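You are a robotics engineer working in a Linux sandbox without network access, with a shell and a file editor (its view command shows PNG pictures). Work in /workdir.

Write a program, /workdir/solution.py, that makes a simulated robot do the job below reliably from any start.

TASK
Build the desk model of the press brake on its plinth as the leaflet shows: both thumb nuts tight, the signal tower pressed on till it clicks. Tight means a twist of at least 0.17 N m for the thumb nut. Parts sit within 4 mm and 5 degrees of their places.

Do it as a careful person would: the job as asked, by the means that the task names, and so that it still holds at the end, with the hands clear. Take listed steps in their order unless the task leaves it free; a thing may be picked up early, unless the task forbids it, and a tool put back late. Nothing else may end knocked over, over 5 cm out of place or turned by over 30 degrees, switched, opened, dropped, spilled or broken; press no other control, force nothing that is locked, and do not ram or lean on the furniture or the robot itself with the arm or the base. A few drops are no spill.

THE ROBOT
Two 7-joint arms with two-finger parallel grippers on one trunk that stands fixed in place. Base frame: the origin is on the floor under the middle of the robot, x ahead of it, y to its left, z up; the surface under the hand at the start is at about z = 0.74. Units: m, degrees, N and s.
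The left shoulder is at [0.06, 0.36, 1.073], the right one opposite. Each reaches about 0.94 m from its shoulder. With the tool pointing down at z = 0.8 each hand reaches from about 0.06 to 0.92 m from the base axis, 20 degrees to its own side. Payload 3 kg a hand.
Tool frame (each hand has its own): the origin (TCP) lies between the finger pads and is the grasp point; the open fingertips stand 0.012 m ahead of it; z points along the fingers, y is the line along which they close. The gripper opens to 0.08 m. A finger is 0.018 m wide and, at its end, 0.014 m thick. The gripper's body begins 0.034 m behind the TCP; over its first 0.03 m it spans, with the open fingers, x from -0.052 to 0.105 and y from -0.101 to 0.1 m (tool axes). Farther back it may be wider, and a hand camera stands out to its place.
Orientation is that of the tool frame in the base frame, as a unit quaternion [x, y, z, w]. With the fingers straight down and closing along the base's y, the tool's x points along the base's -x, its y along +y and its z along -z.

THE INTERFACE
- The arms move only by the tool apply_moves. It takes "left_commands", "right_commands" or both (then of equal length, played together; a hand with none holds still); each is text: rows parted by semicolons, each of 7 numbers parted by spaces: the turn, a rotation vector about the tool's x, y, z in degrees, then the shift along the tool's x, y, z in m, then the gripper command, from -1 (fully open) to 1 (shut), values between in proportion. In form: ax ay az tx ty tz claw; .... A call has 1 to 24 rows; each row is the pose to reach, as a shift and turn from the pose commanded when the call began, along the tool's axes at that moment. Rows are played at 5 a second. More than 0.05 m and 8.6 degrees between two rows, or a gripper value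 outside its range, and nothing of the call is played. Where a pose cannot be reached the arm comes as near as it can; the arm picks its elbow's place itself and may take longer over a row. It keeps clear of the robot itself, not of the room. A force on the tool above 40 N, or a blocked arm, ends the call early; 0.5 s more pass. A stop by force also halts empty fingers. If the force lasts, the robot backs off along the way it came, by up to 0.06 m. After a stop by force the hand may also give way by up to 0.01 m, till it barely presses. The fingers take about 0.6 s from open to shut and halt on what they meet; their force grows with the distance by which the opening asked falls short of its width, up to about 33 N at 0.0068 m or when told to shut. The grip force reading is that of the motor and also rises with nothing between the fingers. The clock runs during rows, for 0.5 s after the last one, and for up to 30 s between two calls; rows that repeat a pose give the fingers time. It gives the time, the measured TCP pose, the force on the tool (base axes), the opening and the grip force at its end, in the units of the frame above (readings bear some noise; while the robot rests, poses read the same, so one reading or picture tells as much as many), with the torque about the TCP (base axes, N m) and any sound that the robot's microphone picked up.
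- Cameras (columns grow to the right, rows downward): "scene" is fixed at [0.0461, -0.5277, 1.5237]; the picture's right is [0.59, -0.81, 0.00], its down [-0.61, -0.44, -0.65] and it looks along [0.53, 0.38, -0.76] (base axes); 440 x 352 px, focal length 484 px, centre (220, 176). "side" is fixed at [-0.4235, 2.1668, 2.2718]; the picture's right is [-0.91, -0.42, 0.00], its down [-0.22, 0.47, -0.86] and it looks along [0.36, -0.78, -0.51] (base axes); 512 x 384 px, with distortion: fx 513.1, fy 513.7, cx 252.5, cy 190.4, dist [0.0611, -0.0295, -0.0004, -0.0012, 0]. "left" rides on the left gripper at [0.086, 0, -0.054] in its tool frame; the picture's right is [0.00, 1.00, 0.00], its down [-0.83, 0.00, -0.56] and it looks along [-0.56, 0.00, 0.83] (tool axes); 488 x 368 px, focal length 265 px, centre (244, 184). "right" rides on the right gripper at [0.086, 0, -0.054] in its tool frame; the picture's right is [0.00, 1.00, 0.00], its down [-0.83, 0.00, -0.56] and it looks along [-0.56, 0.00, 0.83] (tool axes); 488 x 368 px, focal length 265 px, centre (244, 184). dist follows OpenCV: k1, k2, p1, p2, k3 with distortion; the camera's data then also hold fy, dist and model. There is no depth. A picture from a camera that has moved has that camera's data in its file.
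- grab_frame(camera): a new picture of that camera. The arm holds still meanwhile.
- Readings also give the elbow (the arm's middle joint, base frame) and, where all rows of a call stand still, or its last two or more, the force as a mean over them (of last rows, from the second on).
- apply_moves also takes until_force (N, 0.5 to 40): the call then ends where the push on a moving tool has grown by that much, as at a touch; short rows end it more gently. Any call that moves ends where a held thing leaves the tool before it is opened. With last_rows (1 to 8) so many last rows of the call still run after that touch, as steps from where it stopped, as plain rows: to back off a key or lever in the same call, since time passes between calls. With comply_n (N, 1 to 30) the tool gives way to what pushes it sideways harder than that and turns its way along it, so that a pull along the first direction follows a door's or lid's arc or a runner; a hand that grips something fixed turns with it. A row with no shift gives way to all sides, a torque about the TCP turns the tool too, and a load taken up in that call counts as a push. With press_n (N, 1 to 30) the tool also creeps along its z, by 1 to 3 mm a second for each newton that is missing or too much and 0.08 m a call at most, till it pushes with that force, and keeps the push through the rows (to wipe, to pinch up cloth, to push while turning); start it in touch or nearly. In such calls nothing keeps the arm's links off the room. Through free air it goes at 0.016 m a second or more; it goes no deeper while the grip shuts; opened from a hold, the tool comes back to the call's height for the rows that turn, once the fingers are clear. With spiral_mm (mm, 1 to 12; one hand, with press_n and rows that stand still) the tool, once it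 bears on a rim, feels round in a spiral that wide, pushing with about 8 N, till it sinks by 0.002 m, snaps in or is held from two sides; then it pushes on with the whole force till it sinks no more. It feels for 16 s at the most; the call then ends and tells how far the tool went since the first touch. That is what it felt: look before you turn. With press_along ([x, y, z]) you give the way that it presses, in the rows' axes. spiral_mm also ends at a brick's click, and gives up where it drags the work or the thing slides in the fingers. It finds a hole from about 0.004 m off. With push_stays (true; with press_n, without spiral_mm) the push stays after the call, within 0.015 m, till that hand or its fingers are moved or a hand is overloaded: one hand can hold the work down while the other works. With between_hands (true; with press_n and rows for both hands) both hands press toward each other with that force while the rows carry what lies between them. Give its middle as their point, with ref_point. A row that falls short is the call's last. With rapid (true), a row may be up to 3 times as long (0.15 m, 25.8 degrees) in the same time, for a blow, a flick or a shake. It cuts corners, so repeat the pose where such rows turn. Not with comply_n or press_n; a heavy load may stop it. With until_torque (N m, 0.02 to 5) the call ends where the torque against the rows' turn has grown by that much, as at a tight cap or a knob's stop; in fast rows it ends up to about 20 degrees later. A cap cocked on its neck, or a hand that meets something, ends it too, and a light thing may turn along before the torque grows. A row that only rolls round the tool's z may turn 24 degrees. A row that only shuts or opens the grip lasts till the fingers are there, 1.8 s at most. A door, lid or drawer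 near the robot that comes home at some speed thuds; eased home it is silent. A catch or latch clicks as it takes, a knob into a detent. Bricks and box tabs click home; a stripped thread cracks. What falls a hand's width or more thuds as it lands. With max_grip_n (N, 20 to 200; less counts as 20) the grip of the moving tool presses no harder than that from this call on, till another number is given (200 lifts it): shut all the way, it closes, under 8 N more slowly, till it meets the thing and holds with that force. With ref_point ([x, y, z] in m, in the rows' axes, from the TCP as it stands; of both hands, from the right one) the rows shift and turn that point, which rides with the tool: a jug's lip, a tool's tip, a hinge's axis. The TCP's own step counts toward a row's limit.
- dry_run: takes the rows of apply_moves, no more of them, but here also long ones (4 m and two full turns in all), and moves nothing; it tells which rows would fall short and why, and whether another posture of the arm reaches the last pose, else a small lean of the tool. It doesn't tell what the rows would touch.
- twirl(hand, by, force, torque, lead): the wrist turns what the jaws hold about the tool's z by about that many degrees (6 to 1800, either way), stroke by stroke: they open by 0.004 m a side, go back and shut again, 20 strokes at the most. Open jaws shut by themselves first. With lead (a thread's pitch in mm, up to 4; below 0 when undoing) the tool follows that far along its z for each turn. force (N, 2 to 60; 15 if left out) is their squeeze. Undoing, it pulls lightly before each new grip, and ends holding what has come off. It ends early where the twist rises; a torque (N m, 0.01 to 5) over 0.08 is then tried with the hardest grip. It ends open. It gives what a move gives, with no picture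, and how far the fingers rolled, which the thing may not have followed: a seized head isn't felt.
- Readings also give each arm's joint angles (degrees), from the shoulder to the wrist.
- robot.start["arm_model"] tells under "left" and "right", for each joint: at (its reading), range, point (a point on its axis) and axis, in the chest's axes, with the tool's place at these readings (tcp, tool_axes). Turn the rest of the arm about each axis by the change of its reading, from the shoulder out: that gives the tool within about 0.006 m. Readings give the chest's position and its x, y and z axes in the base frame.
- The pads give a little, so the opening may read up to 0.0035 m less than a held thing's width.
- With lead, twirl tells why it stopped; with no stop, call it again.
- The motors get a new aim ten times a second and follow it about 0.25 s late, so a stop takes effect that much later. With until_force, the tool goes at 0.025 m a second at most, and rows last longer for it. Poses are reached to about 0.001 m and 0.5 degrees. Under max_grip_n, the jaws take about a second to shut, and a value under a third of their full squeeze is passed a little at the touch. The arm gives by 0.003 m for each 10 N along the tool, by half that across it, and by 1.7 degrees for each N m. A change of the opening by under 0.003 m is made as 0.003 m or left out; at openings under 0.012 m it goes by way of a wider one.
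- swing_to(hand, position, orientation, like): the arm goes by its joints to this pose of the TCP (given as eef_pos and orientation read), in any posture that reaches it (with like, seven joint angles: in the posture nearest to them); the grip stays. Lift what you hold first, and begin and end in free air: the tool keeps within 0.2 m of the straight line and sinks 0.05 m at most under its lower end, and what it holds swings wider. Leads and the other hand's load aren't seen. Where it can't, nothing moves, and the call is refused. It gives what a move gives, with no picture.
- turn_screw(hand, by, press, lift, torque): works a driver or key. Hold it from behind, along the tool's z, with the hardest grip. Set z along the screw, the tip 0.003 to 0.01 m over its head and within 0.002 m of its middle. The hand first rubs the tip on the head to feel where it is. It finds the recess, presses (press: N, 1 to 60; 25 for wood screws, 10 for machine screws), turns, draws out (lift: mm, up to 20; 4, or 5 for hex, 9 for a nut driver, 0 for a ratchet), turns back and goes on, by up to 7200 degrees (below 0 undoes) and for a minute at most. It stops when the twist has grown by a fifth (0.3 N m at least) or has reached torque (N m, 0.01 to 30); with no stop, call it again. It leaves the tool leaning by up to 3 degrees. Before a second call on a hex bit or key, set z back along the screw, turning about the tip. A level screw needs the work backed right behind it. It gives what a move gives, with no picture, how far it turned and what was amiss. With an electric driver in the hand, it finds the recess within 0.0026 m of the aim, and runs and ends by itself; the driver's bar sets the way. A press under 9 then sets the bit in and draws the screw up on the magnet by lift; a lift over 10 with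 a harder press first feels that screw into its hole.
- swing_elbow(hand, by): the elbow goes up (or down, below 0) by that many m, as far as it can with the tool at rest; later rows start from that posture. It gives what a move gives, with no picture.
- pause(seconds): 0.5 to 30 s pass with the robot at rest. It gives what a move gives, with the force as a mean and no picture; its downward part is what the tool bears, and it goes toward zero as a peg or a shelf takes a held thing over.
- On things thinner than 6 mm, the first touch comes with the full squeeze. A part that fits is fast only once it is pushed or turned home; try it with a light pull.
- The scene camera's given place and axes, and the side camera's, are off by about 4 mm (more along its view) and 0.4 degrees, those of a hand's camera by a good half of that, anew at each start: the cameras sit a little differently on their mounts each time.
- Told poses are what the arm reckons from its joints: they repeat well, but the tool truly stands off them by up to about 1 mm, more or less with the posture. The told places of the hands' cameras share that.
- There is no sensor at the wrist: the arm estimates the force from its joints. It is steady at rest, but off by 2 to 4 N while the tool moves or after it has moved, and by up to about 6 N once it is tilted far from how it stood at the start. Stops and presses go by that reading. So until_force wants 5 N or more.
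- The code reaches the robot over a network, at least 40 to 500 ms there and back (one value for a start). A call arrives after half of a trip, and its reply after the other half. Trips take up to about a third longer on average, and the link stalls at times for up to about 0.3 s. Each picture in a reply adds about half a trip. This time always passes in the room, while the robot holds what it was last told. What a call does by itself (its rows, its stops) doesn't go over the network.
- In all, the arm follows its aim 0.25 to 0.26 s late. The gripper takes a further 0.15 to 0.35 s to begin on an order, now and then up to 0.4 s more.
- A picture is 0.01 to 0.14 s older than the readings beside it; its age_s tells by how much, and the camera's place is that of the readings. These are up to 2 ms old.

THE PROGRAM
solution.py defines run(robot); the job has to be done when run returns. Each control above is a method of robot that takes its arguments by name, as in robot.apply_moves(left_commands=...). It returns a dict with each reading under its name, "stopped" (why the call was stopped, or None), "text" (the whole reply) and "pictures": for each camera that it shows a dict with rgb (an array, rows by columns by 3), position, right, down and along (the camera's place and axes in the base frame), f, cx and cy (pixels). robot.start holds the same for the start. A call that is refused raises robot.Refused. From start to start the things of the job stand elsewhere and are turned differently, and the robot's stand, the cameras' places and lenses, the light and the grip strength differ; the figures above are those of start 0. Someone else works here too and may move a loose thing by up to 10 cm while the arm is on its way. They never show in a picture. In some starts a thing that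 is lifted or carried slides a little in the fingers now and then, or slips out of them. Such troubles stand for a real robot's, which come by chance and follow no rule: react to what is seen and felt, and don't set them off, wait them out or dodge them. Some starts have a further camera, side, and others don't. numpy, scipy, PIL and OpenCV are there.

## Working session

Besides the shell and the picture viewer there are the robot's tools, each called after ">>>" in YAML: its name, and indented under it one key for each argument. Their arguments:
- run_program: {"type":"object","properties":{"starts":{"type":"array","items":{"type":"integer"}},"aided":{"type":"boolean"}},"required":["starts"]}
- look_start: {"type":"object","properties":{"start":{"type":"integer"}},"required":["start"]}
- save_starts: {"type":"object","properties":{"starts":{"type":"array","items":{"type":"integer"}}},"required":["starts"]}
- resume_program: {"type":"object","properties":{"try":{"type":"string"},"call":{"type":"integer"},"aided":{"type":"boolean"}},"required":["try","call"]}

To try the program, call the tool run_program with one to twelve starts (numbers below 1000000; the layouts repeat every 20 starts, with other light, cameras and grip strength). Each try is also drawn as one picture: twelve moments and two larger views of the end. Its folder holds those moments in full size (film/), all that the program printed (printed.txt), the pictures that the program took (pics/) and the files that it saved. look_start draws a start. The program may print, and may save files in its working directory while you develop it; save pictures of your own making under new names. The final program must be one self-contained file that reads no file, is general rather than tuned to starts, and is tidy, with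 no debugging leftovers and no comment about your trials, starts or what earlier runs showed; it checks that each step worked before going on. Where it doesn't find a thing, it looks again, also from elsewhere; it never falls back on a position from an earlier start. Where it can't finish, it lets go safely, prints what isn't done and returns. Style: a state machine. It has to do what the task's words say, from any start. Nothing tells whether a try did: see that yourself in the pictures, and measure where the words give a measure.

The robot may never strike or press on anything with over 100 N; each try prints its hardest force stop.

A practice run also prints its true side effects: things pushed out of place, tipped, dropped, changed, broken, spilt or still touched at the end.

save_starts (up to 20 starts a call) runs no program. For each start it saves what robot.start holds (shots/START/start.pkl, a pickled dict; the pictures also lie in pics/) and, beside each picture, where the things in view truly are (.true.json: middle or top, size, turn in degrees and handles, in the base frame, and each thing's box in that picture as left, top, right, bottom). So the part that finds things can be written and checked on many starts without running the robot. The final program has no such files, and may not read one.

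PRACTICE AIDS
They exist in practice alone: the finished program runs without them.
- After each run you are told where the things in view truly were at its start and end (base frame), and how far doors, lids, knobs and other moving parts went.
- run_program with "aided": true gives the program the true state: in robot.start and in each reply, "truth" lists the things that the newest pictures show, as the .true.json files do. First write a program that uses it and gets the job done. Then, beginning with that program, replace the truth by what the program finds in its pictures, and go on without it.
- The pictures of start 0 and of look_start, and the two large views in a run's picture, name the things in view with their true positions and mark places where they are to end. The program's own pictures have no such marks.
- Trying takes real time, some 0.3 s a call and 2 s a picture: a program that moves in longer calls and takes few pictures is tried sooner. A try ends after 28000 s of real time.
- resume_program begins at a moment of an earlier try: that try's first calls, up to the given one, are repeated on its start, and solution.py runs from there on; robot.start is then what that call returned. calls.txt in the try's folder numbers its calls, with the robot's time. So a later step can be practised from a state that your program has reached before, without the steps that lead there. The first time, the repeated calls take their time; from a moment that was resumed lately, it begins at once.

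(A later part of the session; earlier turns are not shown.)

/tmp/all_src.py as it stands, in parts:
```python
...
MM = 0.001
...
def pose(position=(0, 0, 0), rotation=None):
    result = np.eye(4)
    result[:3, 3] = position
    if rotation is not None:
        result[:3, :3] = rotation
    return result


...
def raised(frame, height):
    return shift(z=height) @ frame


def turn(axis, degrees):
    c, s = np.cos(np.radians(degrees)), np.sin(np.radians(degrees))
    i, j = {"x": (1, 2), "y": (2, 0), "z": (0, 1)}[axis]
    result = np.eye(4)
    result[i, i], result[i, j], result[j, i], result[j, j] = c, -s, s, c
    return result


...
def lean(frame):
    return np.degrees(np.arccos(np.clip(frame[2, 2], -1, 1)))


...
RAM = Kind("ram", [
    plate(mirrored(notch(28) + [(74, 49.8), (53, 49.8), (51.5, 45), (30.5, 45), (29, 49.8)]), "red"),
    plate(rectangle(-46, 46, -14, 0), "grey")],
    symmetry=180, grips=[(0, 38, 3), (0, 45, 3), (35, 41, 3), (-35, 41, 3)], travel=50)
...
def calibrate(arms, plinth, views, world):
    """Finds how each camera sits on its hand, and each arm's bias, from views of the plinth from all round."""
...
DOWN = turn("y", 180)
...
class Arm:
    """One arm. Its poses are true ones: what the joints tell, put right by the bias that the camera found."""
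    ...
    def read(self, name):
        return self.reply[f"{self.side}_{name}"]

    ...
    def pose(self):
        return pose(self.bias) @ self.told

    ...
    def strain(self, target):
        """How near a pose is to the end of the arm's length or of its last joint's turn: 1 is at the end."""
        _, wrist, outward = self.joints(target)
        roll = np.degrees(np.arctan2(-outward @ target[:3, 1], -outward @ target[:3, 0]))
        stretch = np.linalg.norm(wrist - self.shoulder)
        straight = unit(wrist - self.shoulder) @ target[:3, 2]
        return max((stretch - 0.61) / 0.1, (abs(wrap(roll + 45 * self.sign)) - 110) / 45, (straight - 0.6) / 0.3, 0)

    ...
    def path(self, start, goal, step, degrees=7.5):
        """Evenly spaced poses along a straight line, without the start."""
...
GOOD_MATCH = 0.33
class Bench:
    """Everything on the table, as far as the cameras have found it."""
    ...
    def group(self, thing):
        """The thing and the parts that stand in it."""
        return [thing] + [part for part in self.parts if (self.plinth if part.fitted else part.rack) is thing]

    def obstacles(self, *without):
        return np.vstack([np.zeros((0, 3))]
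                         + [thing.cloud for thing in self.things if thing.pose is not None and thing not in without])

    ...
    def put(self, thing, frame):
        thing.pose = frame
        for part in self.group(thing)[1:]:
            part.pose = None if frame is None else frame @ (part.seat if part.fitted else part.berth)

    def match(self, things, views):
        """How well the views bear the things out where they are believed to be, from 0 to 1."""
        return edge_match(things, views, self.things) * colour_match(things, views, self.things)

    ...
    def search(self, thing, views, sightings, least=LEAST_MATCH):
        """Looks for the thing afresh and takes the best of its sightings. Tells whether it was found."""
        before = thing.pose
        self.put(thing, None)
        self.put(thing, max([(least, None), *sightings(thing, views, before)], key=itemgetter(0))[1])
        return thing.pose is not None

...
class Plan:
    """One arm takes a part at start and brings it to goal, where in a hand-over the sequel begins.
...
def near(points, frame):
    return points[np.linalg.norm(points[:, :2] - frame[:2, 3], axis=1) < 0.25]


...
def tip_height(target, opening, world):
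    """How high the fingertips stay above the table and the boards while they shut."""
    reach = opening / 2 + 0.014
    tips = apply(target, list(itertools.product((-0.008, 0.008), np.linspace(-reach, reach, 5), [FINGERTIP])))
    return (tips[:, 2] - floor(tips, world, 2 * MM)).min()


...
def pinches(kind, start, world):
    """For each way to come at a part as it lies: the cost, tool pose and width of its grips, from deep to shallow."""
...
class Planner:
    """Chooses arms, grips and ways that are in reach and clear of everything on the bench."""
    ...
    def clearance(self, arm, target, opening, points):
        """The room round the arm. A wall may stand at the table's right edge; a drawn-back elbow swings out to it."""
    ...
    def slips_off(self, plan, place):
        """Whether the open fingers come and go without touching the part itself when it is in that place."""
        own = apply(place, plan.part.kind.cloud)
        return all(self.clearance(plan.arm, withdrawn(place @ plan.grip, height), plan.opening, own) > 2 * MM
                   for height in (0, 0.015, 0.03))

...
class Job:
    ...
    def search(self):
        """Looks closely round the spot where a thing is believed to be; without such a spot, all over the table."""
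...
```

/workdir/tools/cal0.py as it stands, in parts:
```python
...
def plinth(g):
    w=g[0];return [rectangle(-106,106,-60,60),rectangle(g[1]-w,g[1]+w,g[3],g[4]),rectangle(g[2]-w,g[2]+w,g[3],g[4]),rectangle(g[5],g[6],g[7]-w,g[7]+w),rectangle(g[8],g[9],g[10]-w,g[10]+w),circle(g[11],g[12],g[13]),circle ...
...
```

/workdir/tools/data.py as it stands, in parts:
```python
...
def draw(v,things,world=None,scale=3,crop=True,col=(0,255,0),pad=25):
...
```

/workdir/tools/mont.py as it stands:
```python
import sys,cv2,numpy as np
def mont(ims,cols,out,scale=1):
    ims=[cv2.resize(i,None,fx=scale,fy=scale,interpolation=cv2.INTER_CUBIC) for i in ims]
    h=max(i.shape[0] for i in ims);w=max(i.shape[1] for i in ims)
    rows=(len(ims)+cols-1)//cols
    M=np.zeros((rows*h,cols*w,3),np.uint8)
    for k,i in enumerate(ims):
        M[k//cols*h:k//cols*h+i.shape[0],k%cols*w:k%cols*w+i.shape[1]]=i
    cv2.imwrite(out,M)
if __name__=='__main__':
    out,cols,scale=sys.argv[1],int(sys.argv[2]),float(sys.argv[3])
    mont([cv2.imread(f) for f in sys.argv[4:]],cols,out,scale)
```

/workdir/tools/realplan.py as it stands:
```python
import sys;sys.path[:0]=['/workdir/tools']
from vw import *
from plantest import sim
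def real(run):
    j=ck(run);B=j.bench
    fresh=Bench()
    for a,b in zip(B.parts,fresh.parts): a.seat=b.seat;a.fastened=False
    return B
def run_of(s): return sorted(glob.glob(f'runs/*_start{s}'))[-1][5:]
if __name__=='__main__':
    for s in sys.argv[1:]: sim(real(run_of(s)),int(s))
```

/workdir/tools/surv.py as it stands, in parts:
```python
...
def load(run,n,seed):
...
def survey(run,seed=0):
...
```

```bash
cd /workdir; cat tools/surv.py tools/data.py; cat tools/sim.py | head -150; cat dev/hooks.py
```

```text
exec(open('/workdir/tools/data.py').read())
import json,time
cv2.setNumThreads(1)
def load(run,n,seed):
    arms={k:FakeArm(k) for k in('left','right')};V=[];rng=np.random.default_rng(seed)
    P={k:(np.exp(rng.normal(0,.05,3)+rng.uniform(-.35,.3)),rng.uniform(0,3),rng.uniform(.01,.8)) for k in arms}
    fs=sorted([f for f in glob.glob(f'/workdir/runs/{run}/pics/*.json') if not f.split('/')[-1].startswith('000') and 'true' not in f],key=lambda f:int(f.split('/')[-1].split('_')[0]))
    for f in fs[:n]:
        p=json.load(open(f));im=cv2.imread(f[:-5]+'.png')[...,::-1].copy();side=f[:-5].split('_')[-1]
        if seed:
            g,nz,bl=P[side];im=np.clip(cv2.GaussianBlur(im*g,(0,0),bl)+rng.normal(0,nz,im.shape),0,255).astype(np.uint8)
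        p['rgb']=im
        a=arms[side];ax=np.array([p['right'],p['down'],p['along']]).T
        a.told=pose(p['position'],Rotation.from_matrix(ax).as_matrix())@inverse(LENS);a.opening=.08
        v=View(p,a,FAR);v.rgb=p['rgb'];V.append(v)
    return V,arms
def truth(st):
    T={}
    for f in glob.glob(f'/workdir/shots/{st%20}/pics/*.true.json'):
        for t in json.load(open(f))['things']: T[t['name'],tuple(t['centre'])]=t
    return true_things(T.values())
def right(b,t,p,T):
    if t.kind in(LEAFLET,TOWER): return None
    if t in b.racks: q=b.group(t)[1];k=q.kind;p=p@q.berth
    else: k=t.kind
    return any(u.kind is k and np.linalg.norm(u.middle-apply(p,k.middle))<.008 and abs(wrap(heading(p)-heading(u.pose),k.symmetry or .01))<8 for u in T)
def survey(run,seed=0):
    V,arms=load(run,18,seed);T=truth(int(run.split('start')[1]));out=[]
    b=Bench();views=V[:8];b.table=Chart(views,[]).table()
    def find(t):
        S=list(b.standing(t,views,None));s,p=max(S,key=itemgetter(0));ok=[right(b,t,q,T) for _,q in S]
        if ok[0] is None: ok=[gap(p,q)[0]<(.03 if t.kind is LEAFLET else .008) for _,q in S]
        good=max([x for (x,_),o in zip(S,ok) if o],default=0);bad=max([x for (x,_),o in zip(S,ok) if not o],default=0)
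        out.append('%s%s %d:%.0f/%.0f'%('!!' if good<=max(bad,LEAST_MATCH) else '?' if good<bad*1.15 else '',t.kind.name.split()[-1][:5],sum(ok),good*100,bad*100));b.put(t,p if s>LEAST_MATCH else None)
    for t in [b.plinth,*b.racks,b.leaflet]: find(t)
    out.append('cal' if calibrate(list(arms.values()),b.plinth,V,b.things) else '!!CAL')
    for r in b.racks: align(b.group(r),views,b.things,slack(6,6,yaw=2))
    for t in b.parts:
        if t.pose is None: find(t)
    print(run,*out,flush=True);return b,V
if __name__=='__main__':
    runs=[d.split('/')[-1] for d in sorted(glob.glob('/workdir/runs/02[1-9]*')+glob.glob('/workdir/runs/019*'),reverse=True)]
    for r in eval('runs[%s]'%sys.argv[1]): survey(r,int(sys.argv[2])*int(r.split('start')[1]))
import sys,pickle,types,glob
sys.path[:0]=['/workdir/tools']
from mont import mont
_src=''.join(open(f).read()+'\n\n' for f in sorted(glob.glob('/workdir/src/*.py')))
open('/tmp/all_src.py','w').write(_src)
exec(compile(_src,'/tmp/all_src.py','exec'))
np.set_printoptions(precision=2,suppress=True,linewidth=170)
class FakeArm:
    def __init__(s,side): s.side=side;s.bias=np.zeros(3);s.mount=np.eye(4);s.woods=[]
    def read(s,n): return s.opening
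    pose=property(lambda s:pose(s.bias)@s.told)
FAR=FakeArm('x');FAR.told=shift(0,0,-3);FAR.opening=.08
def views_of(f):
    arms={k:FakeArm(k) for k in('left','right')};V=[]
    for p in pickle.load(open(f,'rb')):
        a=arms[p['side']];a.told=p['tool'];a.opening=p['opening'];v=View(p,a,FAR);v.tag=p['tag'];v.truth=p['truth'];v.rgb=p['rgb'];V.append(v)
    return V,arms
NAMES={'model plinth':PLINTH,'model bed':BED,'model die':DIE,'model back gauge':GAUGE,'side frame':FRAME,'tie bar':TIE_BAR,'model ram':RAM,'drive housing':HOUSING,'top cover':COVER,'fence post':POST,'fence panel':PANEL,'thumb nut':NUT}
def true_things(T):
    out=[]
    for t in T:
        k=NAMES[t['name']];th=Thing(k);th.pose=pose(t['centre'])@turn('z',t['yaw']+90*(k in(FRAME,PANEL)))@pose(-k.middle);out.append(th)
    return out
def draw(v,things,world=None,scale=3,crop=True,col=(0,255,0),pad=25):
    world=world or things
    im=(255*np.clip(v.rgb/np.percentile(v.rgb,99.5),0,1)**.7).astype(np.uint8)
    im=np.ascontiguousarray(cv2.resize(im,None,fx=scale,fy=scale,interpolation=cv2.INTER_CUBIC)[...,::-1]);U=[]
    for t in things:
        eye=apply(inverse(t.pose),v.camera[:3,3]);d=np.linalg.norm(eye-t.kind.middle)
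        P=apply(t.pose,np.vstack([p.edges(eye,d/v.focal*2.5)[0] for p in t.kind.prisms]));P=P[v.shows(P,world)]
        uv=(v.project(P)+.5)*scale-.5;U.append(uv)
        for u,w in np.round(uv).astype(int): im[w,u]=col;im[w-1,u]=col
    U=np.vstack(U)
    if crop and len(U):
        a=np.maximum(U.min(0)-pad,0).astype(int);b=(U.max(0)+pad).astype(int);im=im[a[1]:b[1],a[0]:b[0]]
    return im
"""stand-in for the simulator: ideal arms, a plain renderer and falling bodies.  sim.py START[:seed] ... runs solution.py"""
import sys,os,time,runpy;sys.path[:0]=['/workdir/tools']
os.environ['OMP_NUM_THREADS']=os.environ['OPENBLAS_NUM_THREADS']='1'
from realplan import *
from scipy import ndimage
cv2.setNumThreads(1)
RGB=dict(wood=(190,156,114),light=(215,217,217),grey=(140,142,142),dark=(48,49,49),teal=(45,90,98),green=(60,150,70),red=(210,90,30),yellow=(220,180,40),cream=(215,208,178))
DRAW={}
def render(cam,solids,table,rng,f=265.,S=2):
    W,H=488*S,368*S;u,v=np.meshgrid(np.float32((np.arange(W)+.5)/S-244)/f,np.float32((np.arange(H)+.5)/S-184)/f)
    z=np.full((H,W),9,np.float32);im=np.full((H,W,3),90,np.uint8);ci=inverse(cam);L=ci[:3,:3]@unit(np.array([-.4,.25,.9]))
    def face(loops,col):
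        P=loops[0]
        n=np.cross(P-P[0],np.roll(P,-1,0)-P[0]).sum(0);n=unit(n);d=n@P[0]
        if d>0:n,d=-n,-d
        if P[:,2].max()<.01:return
        if P[:,2].min()<.01:
            Q=[]
            for a,b in zip(P,np.roll(P,-1,0)):
                if a[2]>=.01:Q.append(a)
                if (a[2]>=.01)!=(b[2]>=.01):Q.append(a+(b-a)*(.01-a[2])/(b[2]-a[2]))
            loops=[np.array(Q)]
        U=[(l[:,:2]/l[:,2:]*f+(244,184))*S-.5 for l in loops]
        a=np.clip(np.floor(U[0].min(0)),0,(W,H)).astype(int);b=np.clip(np.ceil(U[0].max(0))+1,0,(W,H)).astype(int)
        if (b<=a).any():return
        m=np.zeros((b-a)[::-1],np.uint8);cv2.fillPoly(m,[np.round((x-a)*16).astype(np.int32) for x in U],1,shift=4);s=np.s_[a[1]:b[1],a[0]:b[0]]
        dep=np.clip(d/(n[0]*u[s]+n[1]*v[s]+n[2]-1e-12),P[:,2].min(),P[:,2].max());m=(m>0)&(dep<z[s]);z[s][m]=dep[m];im[s][m]=np.array(col)*(.72+.3*(n@L))
    (x0,y0),(x1,y1)=table
    face([apply(ci,[(x0,y0,TABLE_Z),(x1,y0,TABLE_Z),(x1,y1,TABLE_Z),(x0,y1,TABLE_Z)])],RGB['wood'])
    for T,prisms in solids:
        M=ci@T
        for p in prisms:
            col=RGB.get(p.colour,(110,111,111));lo=[apply(M,p.lift(l,p.low)) for l in p.loops];hi=[apply(M,p.lift(l,p.high)) for l in p.loops]
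            c=np.vstack([lo[0],hi[0]])
            if any((s*c[:,i]*f>c[:,2]*w).all() for i,w in((0,244),(1,184)) for s in(1,-1)):continue
            face(lo,col);face(hi,col)
            for A,B in zip(lo,hi):
                for i in range(len(A)):face([np.array([A[i-1],A[i],B[i],B[i-1]])],col)
    im=cv2.GaussianBlur(cv2.resize(im,(488,368),interpolation=cv2.INTER_AREA).astype(np.float32),(0,0),.6)
    return np.clip(im+rng.normal(0,1.5,im.shape),0,255).astype(np.uint8)
_SDF={}
def sdf(kind):
    if kind not in _SDF:
        h=.001 if kind.size<.3 else .004;lo=kind.corners.min(0)-4*h;n=(np.ptp(kind.corners,axis=0)/h+9).astype(int);ax=[lo[i]+h*np.arange(n[i]) for i in range(3)];D=np.full(n,1.,np.float32)
        for p in kind.prisms:
            a,b,c=p.order;F=np.stack(np.meshgrid(ax[a],ax[b],indexing='ij'),-1).reshape(-1,2);rel=F[:,None]-p.starts
            t=np.clip((rel*p.sides).sum(2)/(p.sides**2).sum(1),0,1);d2=(np.linalg.norm(rel-t[...,None]*p.sides,axis=2).min(1)*np.where(p.encloses(F),-1,1)).reshape(n[a],n[b])
            D=np.minimum(D,np.maximum(d2[:,:,None],np.maximum(p.low-ax[c],ax[c]-p.high)).transpose(np.argsort(p.order)))
        G=unit(np.stack(np.gradient(D),-1));pts=np.vstack([kind.corners]+[p.edges(np.ones(3),.002 if kind.size<.3 else .006)[0] for p in kind.prisms]+([p.faces(.004)[0] for p in kind.prisms] if not kind.turns else []))
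        _SDF[kind]=lo,h,n,D,G,pts
    return _SDF[kind]
def inside(kind,P):
    lo,h,n,D,G,_=sdf(kind);I=np.round((P-lo)/h).astype(int);k=np.flatnonzero(((I>=0)&(I<n)).all(1));I=I[k];g=G[tuple(I.T)];d=D[tuple(I.T)]+((P[k]-lo-I*h)*g).sum(1);m=d<0
    return k[m],-d[m],g[m]
def fall(part,world,v=(0,0,0),w=(0,0,0),T=2.):
    k=part.kind;A=np.linalg.norm(k.normals,axis=1);com=A@k.patches/A.sum();r=k.patches-com;I=(np.eye(3)*(A@(r**2).sum(1))-(r*A[:,None]).T@r)/A.sum();Ii=inverse(I)
    pts=sdf(k)[5]-com;R=part.pose[:3,:3].copy();x=apply(part.pose,com);v=np.array(v,float);w=np.array(w,float);t=0;still=0
    others=[(o,apply(o.pose,sdf(o.kind)[5])) for o in world if o is not part and o.pose is not None];others=[(o,c,c.min(0),c.max(0)) for o,c in others]
    while t<T and still<.12:
        sp=np.linalg.norm(v)+np.linalg.norm(w)*k.size/2;dt=min(.004,.0007/(sp+1e-6));t+=dt;still=still+dt if sp<.012 else 0
        v[2]-=9.81*dt;P=pts@R.T+x;lo,hi=P.min(0),P.max(0);m=P[:,2]<TABLE_Z;C=[(P[m],TABLE_Z-P[m,2],np.tile(UP,(m.sum(),1)))]
        for o,c,a,b in others:
            if (a>hi).any() or (b<lo).any():continue
            i,d,g=inside(o.kind,(P-o.pose[:3,3])@o.pose[:3,:3]);C.append((P[i],d,g@o.pose[:3,:3].T))
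            i,d,g=inside(k,(c-x)@R+com);C.append((c[i],d,-g@R.T))
        p,d,n=(np.concatenate(z) for z in zip(*C))
        if len(d):
            sel=[d.argmax()];F=np.c_[p,n*.01];dist=np.linalg.norm(F-F[sel[0]],axis=1)
            while len(sel)<8 and dist.max()>.003: sel.append(dist.argmax());dist=np.minimum(dist,np.linalg.norm(F-F[sel[-1]],axis=1))
            r,d,n=p[sel]-x,d[sel],n[sel];t1=unit(np.cross(n,(.31,.57,.76)));B=np.stack([n,t1,np.cross(n,t1)],1);J=np.concatenate([B,np.cross(r[:,None],B)],2).reshape(-1,6)
            Mi=np.eye(6);Mi[3:,3:]=R@Ii@R.T;K=J@Mi@J.T;b=J@np.r_[v,w];b[::3]-=np.minimum(np.maximum(d-.0003,0)*30,.03);lam=np.zeros(len(b));st=1/(np.linalg.eigvalsh(K)[-1]+1e-9);y=lam
            for it in range(30):
                l=(y-st*(K@y+b)).reshape(-1,3);l[:,0]=np.maximum(l[:,0],0);l[:,1:]*=np.minimum(1,.6*l[:,:1]/(np.hypot(l[:,1:2],l[:,2:])+1e-12));l=l.ravel();y=l+.7*(l-lam);lam=l
            dv=Mi@J.T@lam;v+=dv[:3];w=(w+dv[3:])*(1-4*dt)
        x=x+v*dt;R=cv2.Rodrigues(w*dt)[0]@R
    part.pose=pose(x-R@com,R)
def pinched(part,T,opening):
    P=apply(inverse(T)@part.pose,np.vstack([sdf(part.kind)[5],part.kind.patches]));P=P[(np.abs(P[:,0])<.009)&(np.abs(P[:,1])<opening/2+.002)&(P[:,2]<.012)&(P[:,2]>-.012)]
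    return (P[:,1].min(),P[:,1].max()) if len(P) else None
class Sim:
    class Refused(Exception): pass
    def __init__(s,n,seed=0):
        s.start=pickle.load(open(f'/workdir/shots/{n%20}/start.pkl','rb'));s.r={k:v for k,v in s.start.items() if k.startswith(('left','right'))};s.r['clock']=0
        s.B=real(run_of(n));s.held={};s.rng=np.random.default_rng(seed);s.arms={k:Arm(s,k) for k in('left','right')};s.slip=0
    def tool(s,side): return pose(s.r[side+'_eef_pos'],Rotation.from_quat(s.r[side+'_orientation']).as_matrix())
    def reply(s,**k): return {**s.r,'stopped':None,'text':'',**k}
    def swing_elbow(s,**k): return s.reply()
    def picture(s,side):
        cam=s.tool(side)@LENS;solids=[(t.pose,DRAW.get(t.kind,t.kind.prisms)) for t in s.B.things if t.pose is not None]
        for k in s.arms:
            o=np.array([(0,12),(14,12),(14,-5),(26,-26),(26,-40),(10,-40),(10,-6),(0,-6)])+(s.r[k+'_opening']/2/MM,0)
            solids.append((s.tool(k),[Prism('x',-9,9,o*(i,1),colour='dark') for i in(1,-1)]+[block(*b) for b in HAND if k!=side]))
        return dict(rgb=render(cam,solids,s.B.table,s.rng),position=cam[:3,3],right=cam[:3,0],down=cam[:3,1],along=cam[:3,2],f=265.,cx=244.,cy=184.)
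    def grab_frame(s,camera):
        inv={v:k for k,v in NAMES.items()}
        return s.reply(pictures={camera:s.picture(camera)},truth=[dict(name=inv.get(t.kind,t.kind.name),centre=t.middle,yaw=heading(t.pose)-90*(t.kind in(FRAME,PANEL)),tilt=round(lean(t.pose))) for t in s.B.things if t.pose is not None])
    def free(s,side,v):
        part=s.held.pop(side)[0];B=s.B
        if any(h[0] is part for h in s.held.values()):return
        for twin in B.parts:
            if twin.kind is part.kind:
                for seat in part.kind.alike(twin.seat):
                    d,a=gap(B.plinth.pose@seat,part.pose)
                    if d<.004 and a<9: twin.seat=part.seat;part.seat=seat;part.pose=B.plinth.pose@seat;part.fitted=True;return
        part.pose=raised(part.pose,max(0,-part.kind.elevation(part.pose)));fall(part,B.things,v,s.rng.normal(0,1,3)*min(1,np.linalg.norm(v)*20))
    def apply_moves(s,**k):
        side='left' if 'left_commands' in k else 'right';arm=s.arms[side];stopped='the torque grew' if 'until_torque' in k else None
        rows=np.array([r.split() for r in k[side+'_commands'].split(';')],float);assert 1<=len(rows)<=24,len(rows)
        T0=last=s.tool(side)
        for r in rows:
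            T=T0@nudge(np.r_[r[3:6],np.radians(r[:3])]);d,a=gap(last,T);assert d<=.05 and a<=(24 if d<.001 and np.abs(r[:2]).max()<.01 else 8.6),(d,a);assert -1<=r[6]<=1
            o=(1-r[6])*.04;now=s.r[side+'_opening'];v=(T-last)[:3,3]*5;s.r['clock']+=.2
            if side in s.held and o>now+.001: s.free(side,v)
            elif side in s.held and not s.held[side][0].fitted and s.rng.random()<s.slip*d: s.free(side,v);stopped='the held thing left the tool'
            elif side not in s.held and o<now-1e-4:
                for p in sorted((p for p in s.B.parts if p.pose is not None),key=lambda p:np.linalg.norm(p.middle-T[:3,3])):
                    if p.pose is not None and np.linalg.norm(p.middle-T[:3,3])<.12 and (y:=pinched(p,T,now)) and y[1]-y[0]>o:
                        if not p.fitted: p.pose=pose(-T[:3,1]*sum(y)/2)@p.pose
                        s.held[side]=p,inverse(T)@p.pose,y[1]-y[0]-.001;p.rack=None;break
            if side in s.held:
                p,rel,o=s.held[side]
                if not p.fitted:p.pose=T@rel
                elif p.kind in HANDLES:s.B.put(s.B.plinth,shift(*v[:2]/5)@s.B.plinth.pose)
            s.r[side+'_opening']=o;last=T
            if stopped:break
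        s.r[side+'_eef_pos']=T[:3,3];s.r[side+'_orientation']=Rotation.from_matrix(T[:3,:3]).as_quat();s.r['clock']+=.8
        s.r[side+'_elbow']=arm.joints(T)[0];x,y=T[:2,3]-arm.shoulder[:2];s.r[side+'_joint angles']=[0]*6+[arm.sign*(arm.twist(T)-np.degrees(np.arctan2(y,x)))]
        return s.reply(stopped=stopped,text=stopped or '',**({'heard':'snap'} if 'press_n' in k else {}))
if __name__=='__main__':
    for a in sys.argv[1:]:
        n,seed,slip=(a.split(':')+[0,0])[:3];os.chdir('/workdir');r=Sim(int(n),int(seed));r.slip=float(slip);d=f'/workdir/runs/sim_s{n}_{seed}';os.system(f'rm -rf {d};mkdir {d}');os.chdir(d);t=time.time()
        runpy.run_path(os.environ.get('SOL','/workdir/solution.py'))['run'](r);print(a,'unfitted:',[p.kind.name for p in r.B.parts if not p.fitted],'clock %.0f cpu %.0f'%(r.r['clock'],time.time()-t),flush=True)


# ================================================================ development hooks
import pickle as _pk, time as _time, sys as _sys, types as _types, copy as _copy, io as _io, base64 as _b64, zlib as _zl
cv2.setNumThreads(1)
np.set_printoptions(precision=2, suppress=True, linewidth=200)
_LOG = open('log.txt', 'w'); _D = _types.SimpleNamespace(n=0, job=None, views=0, truth=None, clock=0, depth=0, state=None)
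_K = np.array([1e3, 1e3, 1e3, 57.3, 57.3, 57.3])
def _log(*a): print(*a, file=_LOG, flush=True)
class _P(_pk.Pickler):
    def persistent_id(s, o):
        if isinstance(o, _Spy): return ('robot', '')
        if isinstance(o, Kind): return ('g', [k for k, v in _G.items() if v is o][0])
        if isinstance(o, Enum): return (type(o).__name__, o.name)
        if isinstance(o, type) and _G.get(o.__name__) is o: return ('g', o.__name__)
class _U(_pk.Unpickler):
    def persistent_load(s, p): return _D.robot if p[0] == 'robot' else _G[p[1]] if p[0] == 'g' else _G[p[0]][p[1]]
_G = globals()
def _dumps(o):
    b = _io.BytesIO(); _P(b).dump(o); return b.getvalue()
class _Spy:
    def __init__(s, r): s.r = r; s.start = r.start; s.Refused = r.Refused
    def __getattr__(s, name):
        def call(**k):
            _D.n += 1
            try: r = getattr(s.r, name)(**k)
            except s.Refused as e: _log('   REFUSED', name, e); raise
            _D.truth = r.pop('truth', None) or _D.truth
            if name == 'grab_frame':
                _D.views += 1
                with open('views.pkl', 'ab') as f: _pk.dump(dict(pic=r['pictures'][k['camera']], side=k['camera'], job=_dumps(_D.job), truth=_D.truth, state=_D.state, n=_D.views), f)
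                _log('   #%d view %d %s' % (_D.n, _D.views, k['camera'])); return r
            side = k.get('hand') or ('left' if 'left_commands' in k else 'right'); _D.clock = r.get('clock', _D.clock)
            ex = [l[:400] for l in r['text'].split('\n') if not l.startswith(('left_', 'right_', 'left joints', 'right joints', 'chest', 'clock', 'stops so'))]
            if name == 'dry_run': _log('   dry', ex); return r
            _log('   #%d %.0fs %s' % (_D.n, _D.clock, side[0]), {a: b for a, b in k.items() if 'commands' not in a and a != 'hand'} or '', np.array(r[side + '_eef_pos']) * 1e3, 'F', np.array(r[side + '_force']), 'Mz', r[side + '_moment'][2], 'o %.1f g %.0f' % (r[side + '_opening'] * 1e3, r[side + '_grip_force']), *ex)
            return r
        return call
def _truth_err(t):
    if not _D.truth or t.pose is None: return ''
    c = [u for u in _D.truth if u['name'].endswith(t.kind.name)]
    if not c: return ''
    u = min(c, key=lambda u: np.linalg.norm(u['centre'] - t.middle))
    return 'truth-est %s yaw %.0f tilt %s' % (t.pose[:3, :3].T @ (u['centre'] - t.middle) * 1e3, wrap(u['yaw'] + 90 * (t.kind in (FRAME, PANEL)) - heading(t.pose), t.kind.symmetry or .01), u['tilt'])
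_align = align
def align(things, views, world, bounds, *a, **k):
    p = things[0].pose; r = _align(things, views, world, bounds, *a, **k)
    if not _D.depth: _log('     align', things[0].kind.name, len(things), offset(inverse(p) @ things[0].pose) * _K, 'e %.2f c %.2f' % (edge_match(things, views, world), colour_match(things, views, world)), _truth_err(things[0]))
    return r
def _quiet(f, say):
    def g(*a, **k):
        _D.depth += 1; t = _time.process_time(); r = f(*a, **k); _D.depth -= 1; _log('    ', say(r, *a), '%.1fs' % (_time.process_time() - t)); return r
    return g
Bench.search = _quiet(Bench.search, lambda r, b, t, v, *a: 'search %s %s' % (t.kind.name, (t.middle, round(heading(t.pose)), t.pose[2, :3], round(b.match(b.group(t), v), 2), _truth_err(t)) if r else None))
calibrate = _quiet(calibrate, lambda r, arms, *a: 'calibrate %s %s' % (r, [str(np.r_[offset(x.mount) * _K, x.bias * 1e3]) for x in arms]))
_play = Arm.play
def _play2(s, poses, **k):
    r = _play(s, poses, **k); _log('        err', (s.pose - poses[-1])[:3, 3] * 1e3, 'q', np.round(s.read('joint angles')).astype(int), 'elb', np.array(s.read('elbow')), '' if r else 'NOT ARRIVED'); return r
Arm.play = _play2
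def _wrap(name):
    f = getattr(Job, name)
    def g(s):
        _D.job = s; _D.state = name; p = s.plan
        if name == 'choose' and _STOP(s): name2 = 'finish'; _log('STOP'); open('ck_%d.pkl' % _D.n, 'wb').write(_dumps(s)); return State.FINISH
        if name in ('choose', 'aim', 'finish', 'tighten', 'press', 'search'): open('ck_%d.pkl' % _D.n, 'wb').write(_dumps(s))
        d = ''
        if name == 'approach': d = '%s %s %s cost %.1f pitch %.0f grip %s w %.0f up %s' % (p.purpose.name, p.part.kind.name, p.arm.side, p.cost, lean(p.start @ p.reach @ DOWN), p.grip[:3, 3] * 1e3, p.width * 1e3, p.start[2, :3])
        elif name == 'search': d = s.sought.kind.name
        elif p and name != 'choose': d = p.part.kind.name
        _log(name.upper(), d, '@%d t=%.0f cpu=%.0f' % (_D.n, _D.clock, _time.process_time()))
        return f(s)
    setattr(Job, name, g)
for _s in State:
    if _s.name != 'DONE': _wrap(_s.name.lower())
_STOP = lambda job: False
_CK = None
def run(robot):
    _D.robot = r = _Spy(robot)
    if _CK:
        _D.n = _CK[0]; job = _U(_io.BytesIO(_zl.decompress(_b64.b64decode(_CK[1])))).load(); state = State[_CK[2]]
        for k, v in vars(Job(r)).items(): vars(job).setdefault(k, v)
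    else: job, state = Job(r), State.SURVEY
    job.run(state)
```

```bash
cd /workdir; cat tools/regrasp.py; cat tools/realplan.py | head -40; cat > /tmp/r235.py <<'E'
import sys;sys.path[:0]=['/workdir/tools']
exec(open('/workdir/tools/surv.py').read().split("if __name__")[0])
b,V=survey('027_start235')
V,arms=load('027_start235',999,0)
calibrate(list(arms.values()),b.plinth,V[:18],b.things)
for p in b.parts[:5]: p.fitted=True;p.rack=None
b.put(b.plinth,b.plinth.pose)
ram=b.parts[5];ram.rack=None
n=len(V)
out=[]
for vs in (V[n-14:n-10],V[n-9:n-5],V[n-4:]):
    print(b.search(ram,vs,b.astray,GOOD_MATCH),ram.middle*1e3,lean(ram.pose),b.match([ram],vs), 'rack',b.match(b.group(b.racks[0]),vs))
    out+=[draw(v,[ram,b.racks[0],b.parts[6]],b.things,2) for v in vs]
    if len(out)==4: pickle.dump(([t.pose for t in b.things],b.table),open('/tmp/b235.pkl','wb'))
for i,o in enumerate(out): cv2.imwrite(f'/tmp/o{i:02d}.png',o)
E
OMP_NUM_THREADS=1 python /tmp/r235.py; python tools/mont.py /tmp/m.png 4 0.7 /tmp/o{00..11}.png
```

```text
"""plans for the stored falls: regrasp.py SLICE [KINDS]"""
import sys;sys.path[:0]=['/workdir/tools']
from cases import *
from fallplan import planner,show
def prep(c):
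    B,part=load(c);P=planner(B,c['lay']);P.handy=set(B.parts)-{part};P.overreach=lambda p:0;k=part.kind
    if part.berth is None and lean(part.pose)<8 and k.elevation(part.pose)<.003: part.pose=k.on_table(pose(part.middle)@turn('z',heading(part.pose))@pose(-k.middle))
    else: part.pose=raised(part.pose,.0003)@turn('z',0 if k.turns else np.degrees(np.arctan2(part.pose[2,1],part.pose[2,0])))
    return B,part,P
if __name__=='__main__':
    C=cases()
    for n in eval(sys.argv[1]):
        B,part,P=prep(C[n]);t=time.time()
        if len(sys.argv)>2 and part.kind not in [globals()[k] for k in sys.argv[2].split(',')]: continue
        pl=P.next_plan([part])
        print(n,'L%d'%C[n]['lay'],part.kind.name.split()[-1],np.round(part.middle*1e3).astype(int),np.round(part.pose[2,:3],2),show(pl),(pl.goal-pl.start)[:2,3]*1e3 if pl and pl.purpose is Purpose.DRAG else '','w%.0f'%(pl.width*1e3) if pl else [len(P.pick_ups(a,part,part.pose,B.obstacles(part))) for a in P.arms],'%.0fs'%(time.time()-t),flush=True)
import sys;sys.path[:0]=['/workdir/tools']
from vw import *
from plantest import sim
def real(run):
    j=ck(run);B=j.bench
    fresh=Bench()
    for a,b in zip(B.parts,fresh.parts): a.seat=b.seat;a.fastened=False
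    return B
def run_of(s): return sorted(glob.glob(f'runs/*_start{s}'))[-1][5:]
if __name__=='__main__':
    for s in sys.argv[1:]: sim(real(run_of(s)),int(s))
027_start235 plint 3:62/32 plate 2:68/36 frame 1:46/25 leafl 3:67/0 cal die 1:43/26 housi 4:54/31 housi 2:53/31 cover 3:71/0 nut 2:78/4 nut 1:73/4 tower 1:51/1
True [774.13 289.47 771.23] 63.98913278345397 0.7704157854287889 rack 0.5995892455548919
True [743.52 303.8  770.31] 65.23576542082439 0.7878930449712933 rack 0.07978533523651721
True [747.55 304.53 770.53] 62.67050539129752 0.7934333542144648 rack 0.08182135307230787
```

View /tmp/m.png

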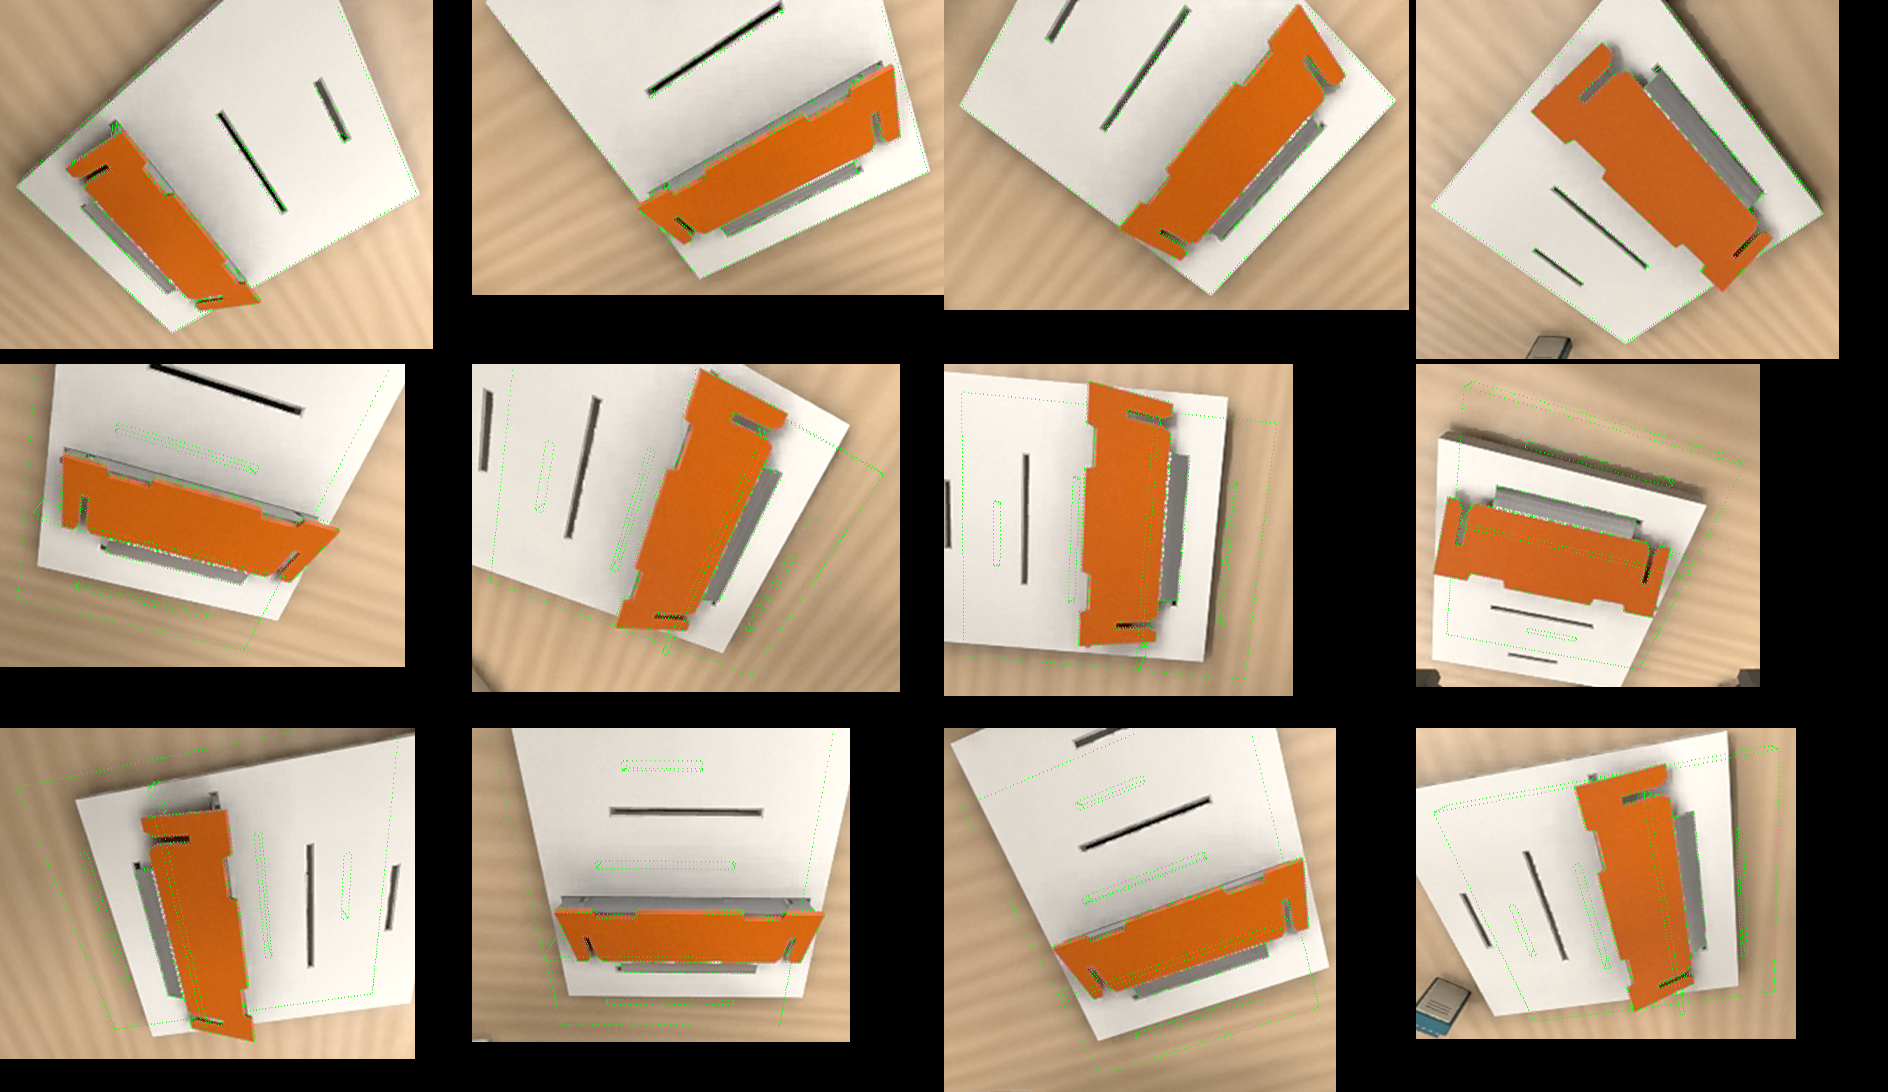

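```bash
cd /workdir; cat tools/fallplan.py | head -30; cat tools/cases.py; cat > /tmp/p235.py <<'E'
import sys;sys.path[:0]=['/workdir/tools']
exec(open('/workdir/tools/data.py').read())
b=Bench();P_,b.table=pickle.load(open('/tmp/b235.pkl','rb'))
for t,p in zip(b.things,P_): t.pose=p
for p in b.parts[:5]: p.fitted=True;p.rack=None
ram=b.parts[5];ram.rack=None
r=types.SimpleNamespace(start=pickle.load(open('/workdir/shots/15/start.pkl','rb')))
arms=[Arm(r,'left'),Arm(r,'right')];arms[1].other,arms[0].other=arms
for a in arms:a.commanded=a.rest
P=Planner(b,arms);pts=near(b.obstacles(ram),ram.pose)
print(inverse(b.racks[0].pose)@ram.pose)
arm=arms[0]
for depths in pinches(RAM,ram.pose,b.things):
  for cost,pinch,width in depths:
    o=[]
    for flip in(0,180):
        grip=pinch@turn('z',flip);plan=Plan(cost,ram,arm,ram.pose,grip,grip,width,pinched=True);T=ram.pose@grip
        lift=max(0,4*MM-tip_height(T,plan.opening,b.things));T=raised(T,lift)
        o.append('st %.2f room %.1f off %d'%(max(arm.strain(T),arm.strain(raised(T,.1))),1e3*P.clearance(arm,T,plan.opening,pts),P.slips_off(plan,ram.pose)))
    print('%.1f'%cost,pinch[:3,3]*1e3,'w%.0f lean %.0f lift %.1f'%(width*1e3,lean(T@DOWN),lift*1e3),*o)
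E
OMP_NUM_THREADS=1 python /tmp/p235.py | head -70
```

```text
"""feasibility of plans for parts that fell near where they stood"""
import sys,time;sys.path[:0]=['/workdir/tools']
from realplan import *
def planner(B,s):
    rob=types.SimpleNamespace(start=pickle.load(open(f'shots/{s%20}/start.pkl','rb')));arms=[Arm(rob,'left'),Arm(rob,'right')];arms[1].other,arms[0].other=arms;return Planner(B,arms)
def show(pl):
    if not pl: return 'NONE'
    d='%s:%s(%.0f)'%(pl.purpose.name[:4],pl.arm.side[0],pl.cost)+('' if pl.sequel else ' t%.0f p%.0f'%(lean(pl.start@pl.reach@DOWN),lean(pl.grip@DOWN)))
    while pl.sequel:
        a,b=pl.goal@pl.grip,pl.goal@pl.sequel.grip
        d+=' t%.0f meet %.0f/%.0f %.0f/%.0f %s p%.0f'%(lean(pl.start@pl.reach@DOWN),lean(a@DOWN),pl.arm.twist(a),lean(b@DOWN),pl.arm.other.twist(b),pl.sequel.purpose.name[:4],lean(pl.sequel.grip@DOWN));pl=pl.sequel
    return d
if __name__=='__main__':
  kinds=[globals()[k] for k in sys.argv[1].split(',')]
  for s in map(int,sys.argv[2:]):
    for kind in kinds:
        for fall in FALLS[kind]:
            B=real(run_of(s));P=planner(B,s);rng=np.random.default_rng(s+abs(fall[1]));part=[p for p in B.parts if p.kind is kind][0]
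            for p in B.parts[:B.parts.index(part)]: p.fitted=True;p.pose=B.plinth.pose@p.seat
            P.handy=set(B.parts)-{part};part.rack=None;m=part.middle;tree=cKDTree(B.obstacles(part)[:,:2])
            for r in np.arange(.01,.3,.002):
                part.pose=kind.on_table(shift(*(m[:2]+rng.normal(0,r,2)))@turn('z',rng.uniform(0,360))@turn(*fall)@pose(-kind.middle))
                if tree.query(part.cloud[:,:2])[0].min()>.01: break
            t=time.time();print(s,kind.name,fall,part.middle[:2],show(P.next_plan([part])),'%.0fs'%(time.time()-t),flush=True)
"""falls of every carried part in every layout, by the stand-in's physics"""
import sys;sys.path[:0]=['/workdir/tools']
from sim import *
import data as D
LAY={0:160,1:161,2:162,3:143,4:164,5:145,6:166,7:147,8:148,9:169,10:170,11:171,12:152,13:173,14:154,15:155,16:176,17:177,18:138,19:179}
def snap(B): return dict(table=B.table,things=[(t.pose,t.fitted,t.rack is not None,t.seat) for t in B.things])
def load(c):
    B=Bench();B.table=c['table']
    for t,(p,f,r,s) in zip(B.things,c['things']): t.pose,t.fitted,t.seat=p,f,s;t.rack=t.rack if r else None;t.fastened=f
    return B,B.things[c['i']]
def cases(): return [c for f in sorted(glob.glob('/workdir/dev/cases_*.pkl')) for c in pickle.load(open(f,'rb'))]
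def thumb(B,part,txt='',extra=()):
    cam=looking(part.middle,.16+part.kind.size*.6,np.degrees(np.arctan2(*(B.plinth.middle-part.middle)[1::-1]))+50,10)@LENS
    im=np.ascontiguousarray(render(cam,[(t.pose,DRAW.get(t.kind,t.kind.prisms)) for t in B.things if t.pose is not None]+list(extra),B.table,np.random.default_rng())[45:255,130:358,::-1]);cv2.putText(im,txt,(3,14),0,.45,(255,0,0),1);return im
def sheet(ims,k=7):
    ims=list(ims)
    while len(ims)%k: ims.append(ims[0]*0)
    cv2.imwrite('/workdir/view/v.png',np.vstack([np.hstack(ims[i:i+k]) for i in range(0,len(ims),k)]))
if __name__=='__main__':
    import mock
    out=[];rng=np.random.default_rng(int(sys.argv[1]));c0=Job.carry
    def carry(s):
        p=s.plan;part,arm,B=p.part,p.arm,s.bench;s.follow_hand();poses=[raised(arm.aim,-.02),arm.aim]
        for g in s.planner.route(arm,raised(p.goal@pose(part.kind.bypass),SLIDE)@inverse(s.in_hand),part)[0]: poses+=arm.path(poses[-1],g,.03)
        k=min(int(rng.integers(0,11)),len(poses)-2);part.pose=poses[k]@s.in_hand;at=poses[min(k+2,len(poses)-1)]
        fall(part,B.things,(poses[k+1]-poses[k])[:3,3]*5*(k>0),rng.normal(0,1,3));out.append(dict(snap(B),i=B.things.index(part),lay=lay,tool=at,side=arm.side,believed=part.kind.on_table(at@s.in_hand)))
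        return c0(s)
    Job.carry=carry
    for lay in range(int(sys.argv[1]),20,2): mock.mock(LAY[lay])
    pickle.dump(out,open(f'dev/cases_{sys.argv[1]}.pkl','wb'))
[[ 1.    0.   -0.01  0.  ]
 [-0.01  0.44 -0.9   0.09]
 [-0.    0.9   0.44  0.01]
 [ 0.    0.    0.    1.  ]]
```

```bash
cd /workdir; ls -lt /tmp/*.txt /tmp/*.log 2>/dev/null | head -12; ls dev; export OMP_NUM_THREADS=1; mkdir -p /tmp/base && (python tools/regrasp.py 'range(0,len(C))' > /tmp/base/rg.txt 2>&1 &) ; sleep 100; cat /tmp/base/rg.txt
```

```text
-rw-r--r-- 1 agent agent 3229 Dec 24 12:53 /tmp/s0.txt
-rw-r--r-- 1 agent agent 3224 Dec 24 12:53 /tmp/s1.txt
-rw-r--r-- 1 agent agent 1580 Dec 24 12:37 /tmp/h0.txt
-rw-r--r-- 1 agent agent 1582 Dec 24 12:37 /tmp/h1.txt
-rw-r--r-- 1 agent agent 1609 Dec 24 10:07 /tmp/fuzz.txt
-rw-r--r-- 1 agent agent   62 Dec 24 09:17 /tmp/s2.txt
-rw-r--r-- 1 agent agent  277 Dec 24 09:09 /tmp/p.txt
-rw-r--r-- 1 agent agent  435 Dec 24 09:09 /tmp/h.txt
-rw-r--r-- 1 agent agent  202 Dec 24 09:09 /tmp/n.txt
-rw-r--r-- 1 agent agent 1649 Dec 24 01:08 /tmp/p0.txt
-rw-r--r-- 1 agent agent 1723 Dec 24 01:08 /tmp/p1.txt
-rw-r--r-- 1 agent agent 1672 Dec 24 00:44 /tmp/b.txt
base0.py
cal11.npy
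cases_0.pkl
cases_1.pkl
collect1.py
drop.py
drop2.py
exp_posture.py
exp_press.py
hooks.py
kin0.py
0 L0 gauge [611  99 766] [ 0.02 -1.   -0.01] HAND:r(9) t8 meet 50/93 49/-3 FIT p0  w52 1s
1 L0 bed [578 195 759] [-0. -1. -0.] HAND:r(9) t8 meet 46/10 46/-174 FIT p8  w44 2s
2 L0 housing [407 -35 754] [-0.83 -0.56 -0.  ] HAND:r(16) t8 meet 51/154 51/-22 FIT p27  w41 12s
3 L0 die [714 -67 748] [0. 0. 1.] FIT:r(1) t0 p0  w14 0s
4 L0 frame [ 650 -114  756] [-0.29 -0.96  0.  ] HAND:r(13) t8 meet 45/2 45/-173 FIT p0  w40 1s
5 L0 frame [ 700 -149  752] [ 0.06  0.99 -0.12] HAND:r(6) t3 meet 50/87 48/-177 FIT p0  w36 1s
6 L0 ram [722 201 789] [-0.  0.  1.] FIT:l(0) t0 p0  w3 3s
7 L0 bar [658 231 759] [-0.   -1.   -0.01] HAND:l(10) t0 meet 48/-164 48/172 FIT p8  w37 2s
8 L0 housing [479 -86 755] [ 1. -0. -0.] HAND:r(8) t0 meet 45/90 45/-90 FIT p0  w14 6s
9 L0 housing [409 -31 751] [ 0.    1.   -0.01] HAND:r(15) t40 meet 50/178 50/-132 FIT p8  w41 7s
10 L0 cover [ 480 -342  754] [0. 0. 1.] FIT:r(1) t0 p0  w47 0s
11 L0 nut [ 476 -258  747] [0. 0. 1.] FIT:r(3) t0 p0  w24 0s
12 L0 nut [ 726 -328  747] [ 0.01 -0.   -1.  ] HAND:r(19) t16 meet 90/-5 91/-85 FIT p0  w23 2s
13 L0 post [ 655 -447  747] [ 1. -0.  0.] HAND:r(7) t0 meet 49/90 49/-90 FIT p8  w13 1s
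14 L0 post [ 625 -374  764] [ 1.  0. -0.] FIT:r(6) t50 p40  w6 1s
15 L0 tower [666  66 756] [0. 0. 1.] FIT:l(2) t16 p16  w14 3s
16 L0 panel [ 651 -307  762] [0.   1.   0.09] HAND:r(11) t0 meet 44/85 43/-11 FIT p8  w60 1s
17 L2 gauge [624 224 751] [ 0.05  1.   -0.04] HAND:l(12) t9 meet 51/-93 50/4 FIT p0  w52 2s
18 L2 bed [664 218 759] [ 0.01 -1.   -0.  ] HAND:r(9) t8 meet 46/10 46/-174 FIT p8  w44 2s
19 L2 nut [ 876 -268  747] [ 0.01 -0.   -1.  ] NONE  [0, 0] 10s
20 L2 die [572 200 748] [0. 0. 1.] FIT:l(0) t0 p0  w14 0s
21 L2 frame [ 709 -171  795] [0.16 0.69 0.71] FIT:r(12) t56 p28  w3 2s
22 L2 frame [ 719 -261  811] [0.02 0.68 0.73] FIT:r(8) t27 p16  w6 2s
23 L2 ram [802 284 773] [-0.08 -0.93  0.35] HAND:l(13) t33 meet 45/-178 46/30 FIT p0  w50 0s
24 L2 bar [771 231 759] [ 0.  1. -0.] HAND:l(9) t8 meet 48/-172 48/164 FIT p0  w37 1s
25 L2 housing [ 637 -155  751] [ 0.    1.   -0.01] HAND:r(21) t27 meet 49/179 50/-145 HAND p172 t50 meet 90/-90 90/90 FIT p8  w41 8s
26 L2 housing [ 559 -195  749] [-0.   -0.96  0.29] HAND:r(8) t16 meet 46/87 44/-177 FIT p0  w28 4s
27 L2 cover [ 575 -198  754] [0. 0. 1.] FIT:l(1) t0 p0  w34 0s
28 L2 nut [479 111 750] [ 0.78 -0.    0.63] SET_:r(5) t15 p40  w24 10s
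29 L2 nut [ 533 -140  747] [0. 0. 1.] FIT:r(4) t0 p0  w24 0s
30 L2 post [ 754 -306  787] [0.82 0.   0.58] HAND:r(16) t27 meet 41/90 41/-90 FIT p0  w13 1s
31 L2 post [ 684 -230  764] [ 1. -0. -0.] HAND:r(15) t16 meet 54/93 52/42 HAND p180 t52 meet 90/-132 90/-3 FIT p0  w6 5s
32 L2 tower [660 117 756] [0. 0. 1.] FIT:l(1) t0 p0  w14 2s
33 L2 panel [ 723 -244  762] [-0.   1.   0.1] HAND:r(12) t0 meet 42/107 41/-7 FIT p16  w60 1s
34 L4 gauge [609 279 782] [ 0.02 -0.81  0.59] HAND:l(15) t27 meet 42/-88 40/177 FIT p0  w39 1s
35 L4 bed [611 263 759] [-0. -1. -0.] HAND:l(11) t0 meet 48/-172 48/172 FIT p0  w51 2s
36 L4 nut [772  37 747] [0. 0. 1.] SET_:l(2) t8 p8  w24 1s
37 L4 die [475 281 748] [0. 0. 1.] FIT:l(0) t0 p0  w14 0s
38 L4 frame [ 721 -233  829] [-0.31  0.48  0.82] FIT:r(8) t33 p4  w3 2s
```

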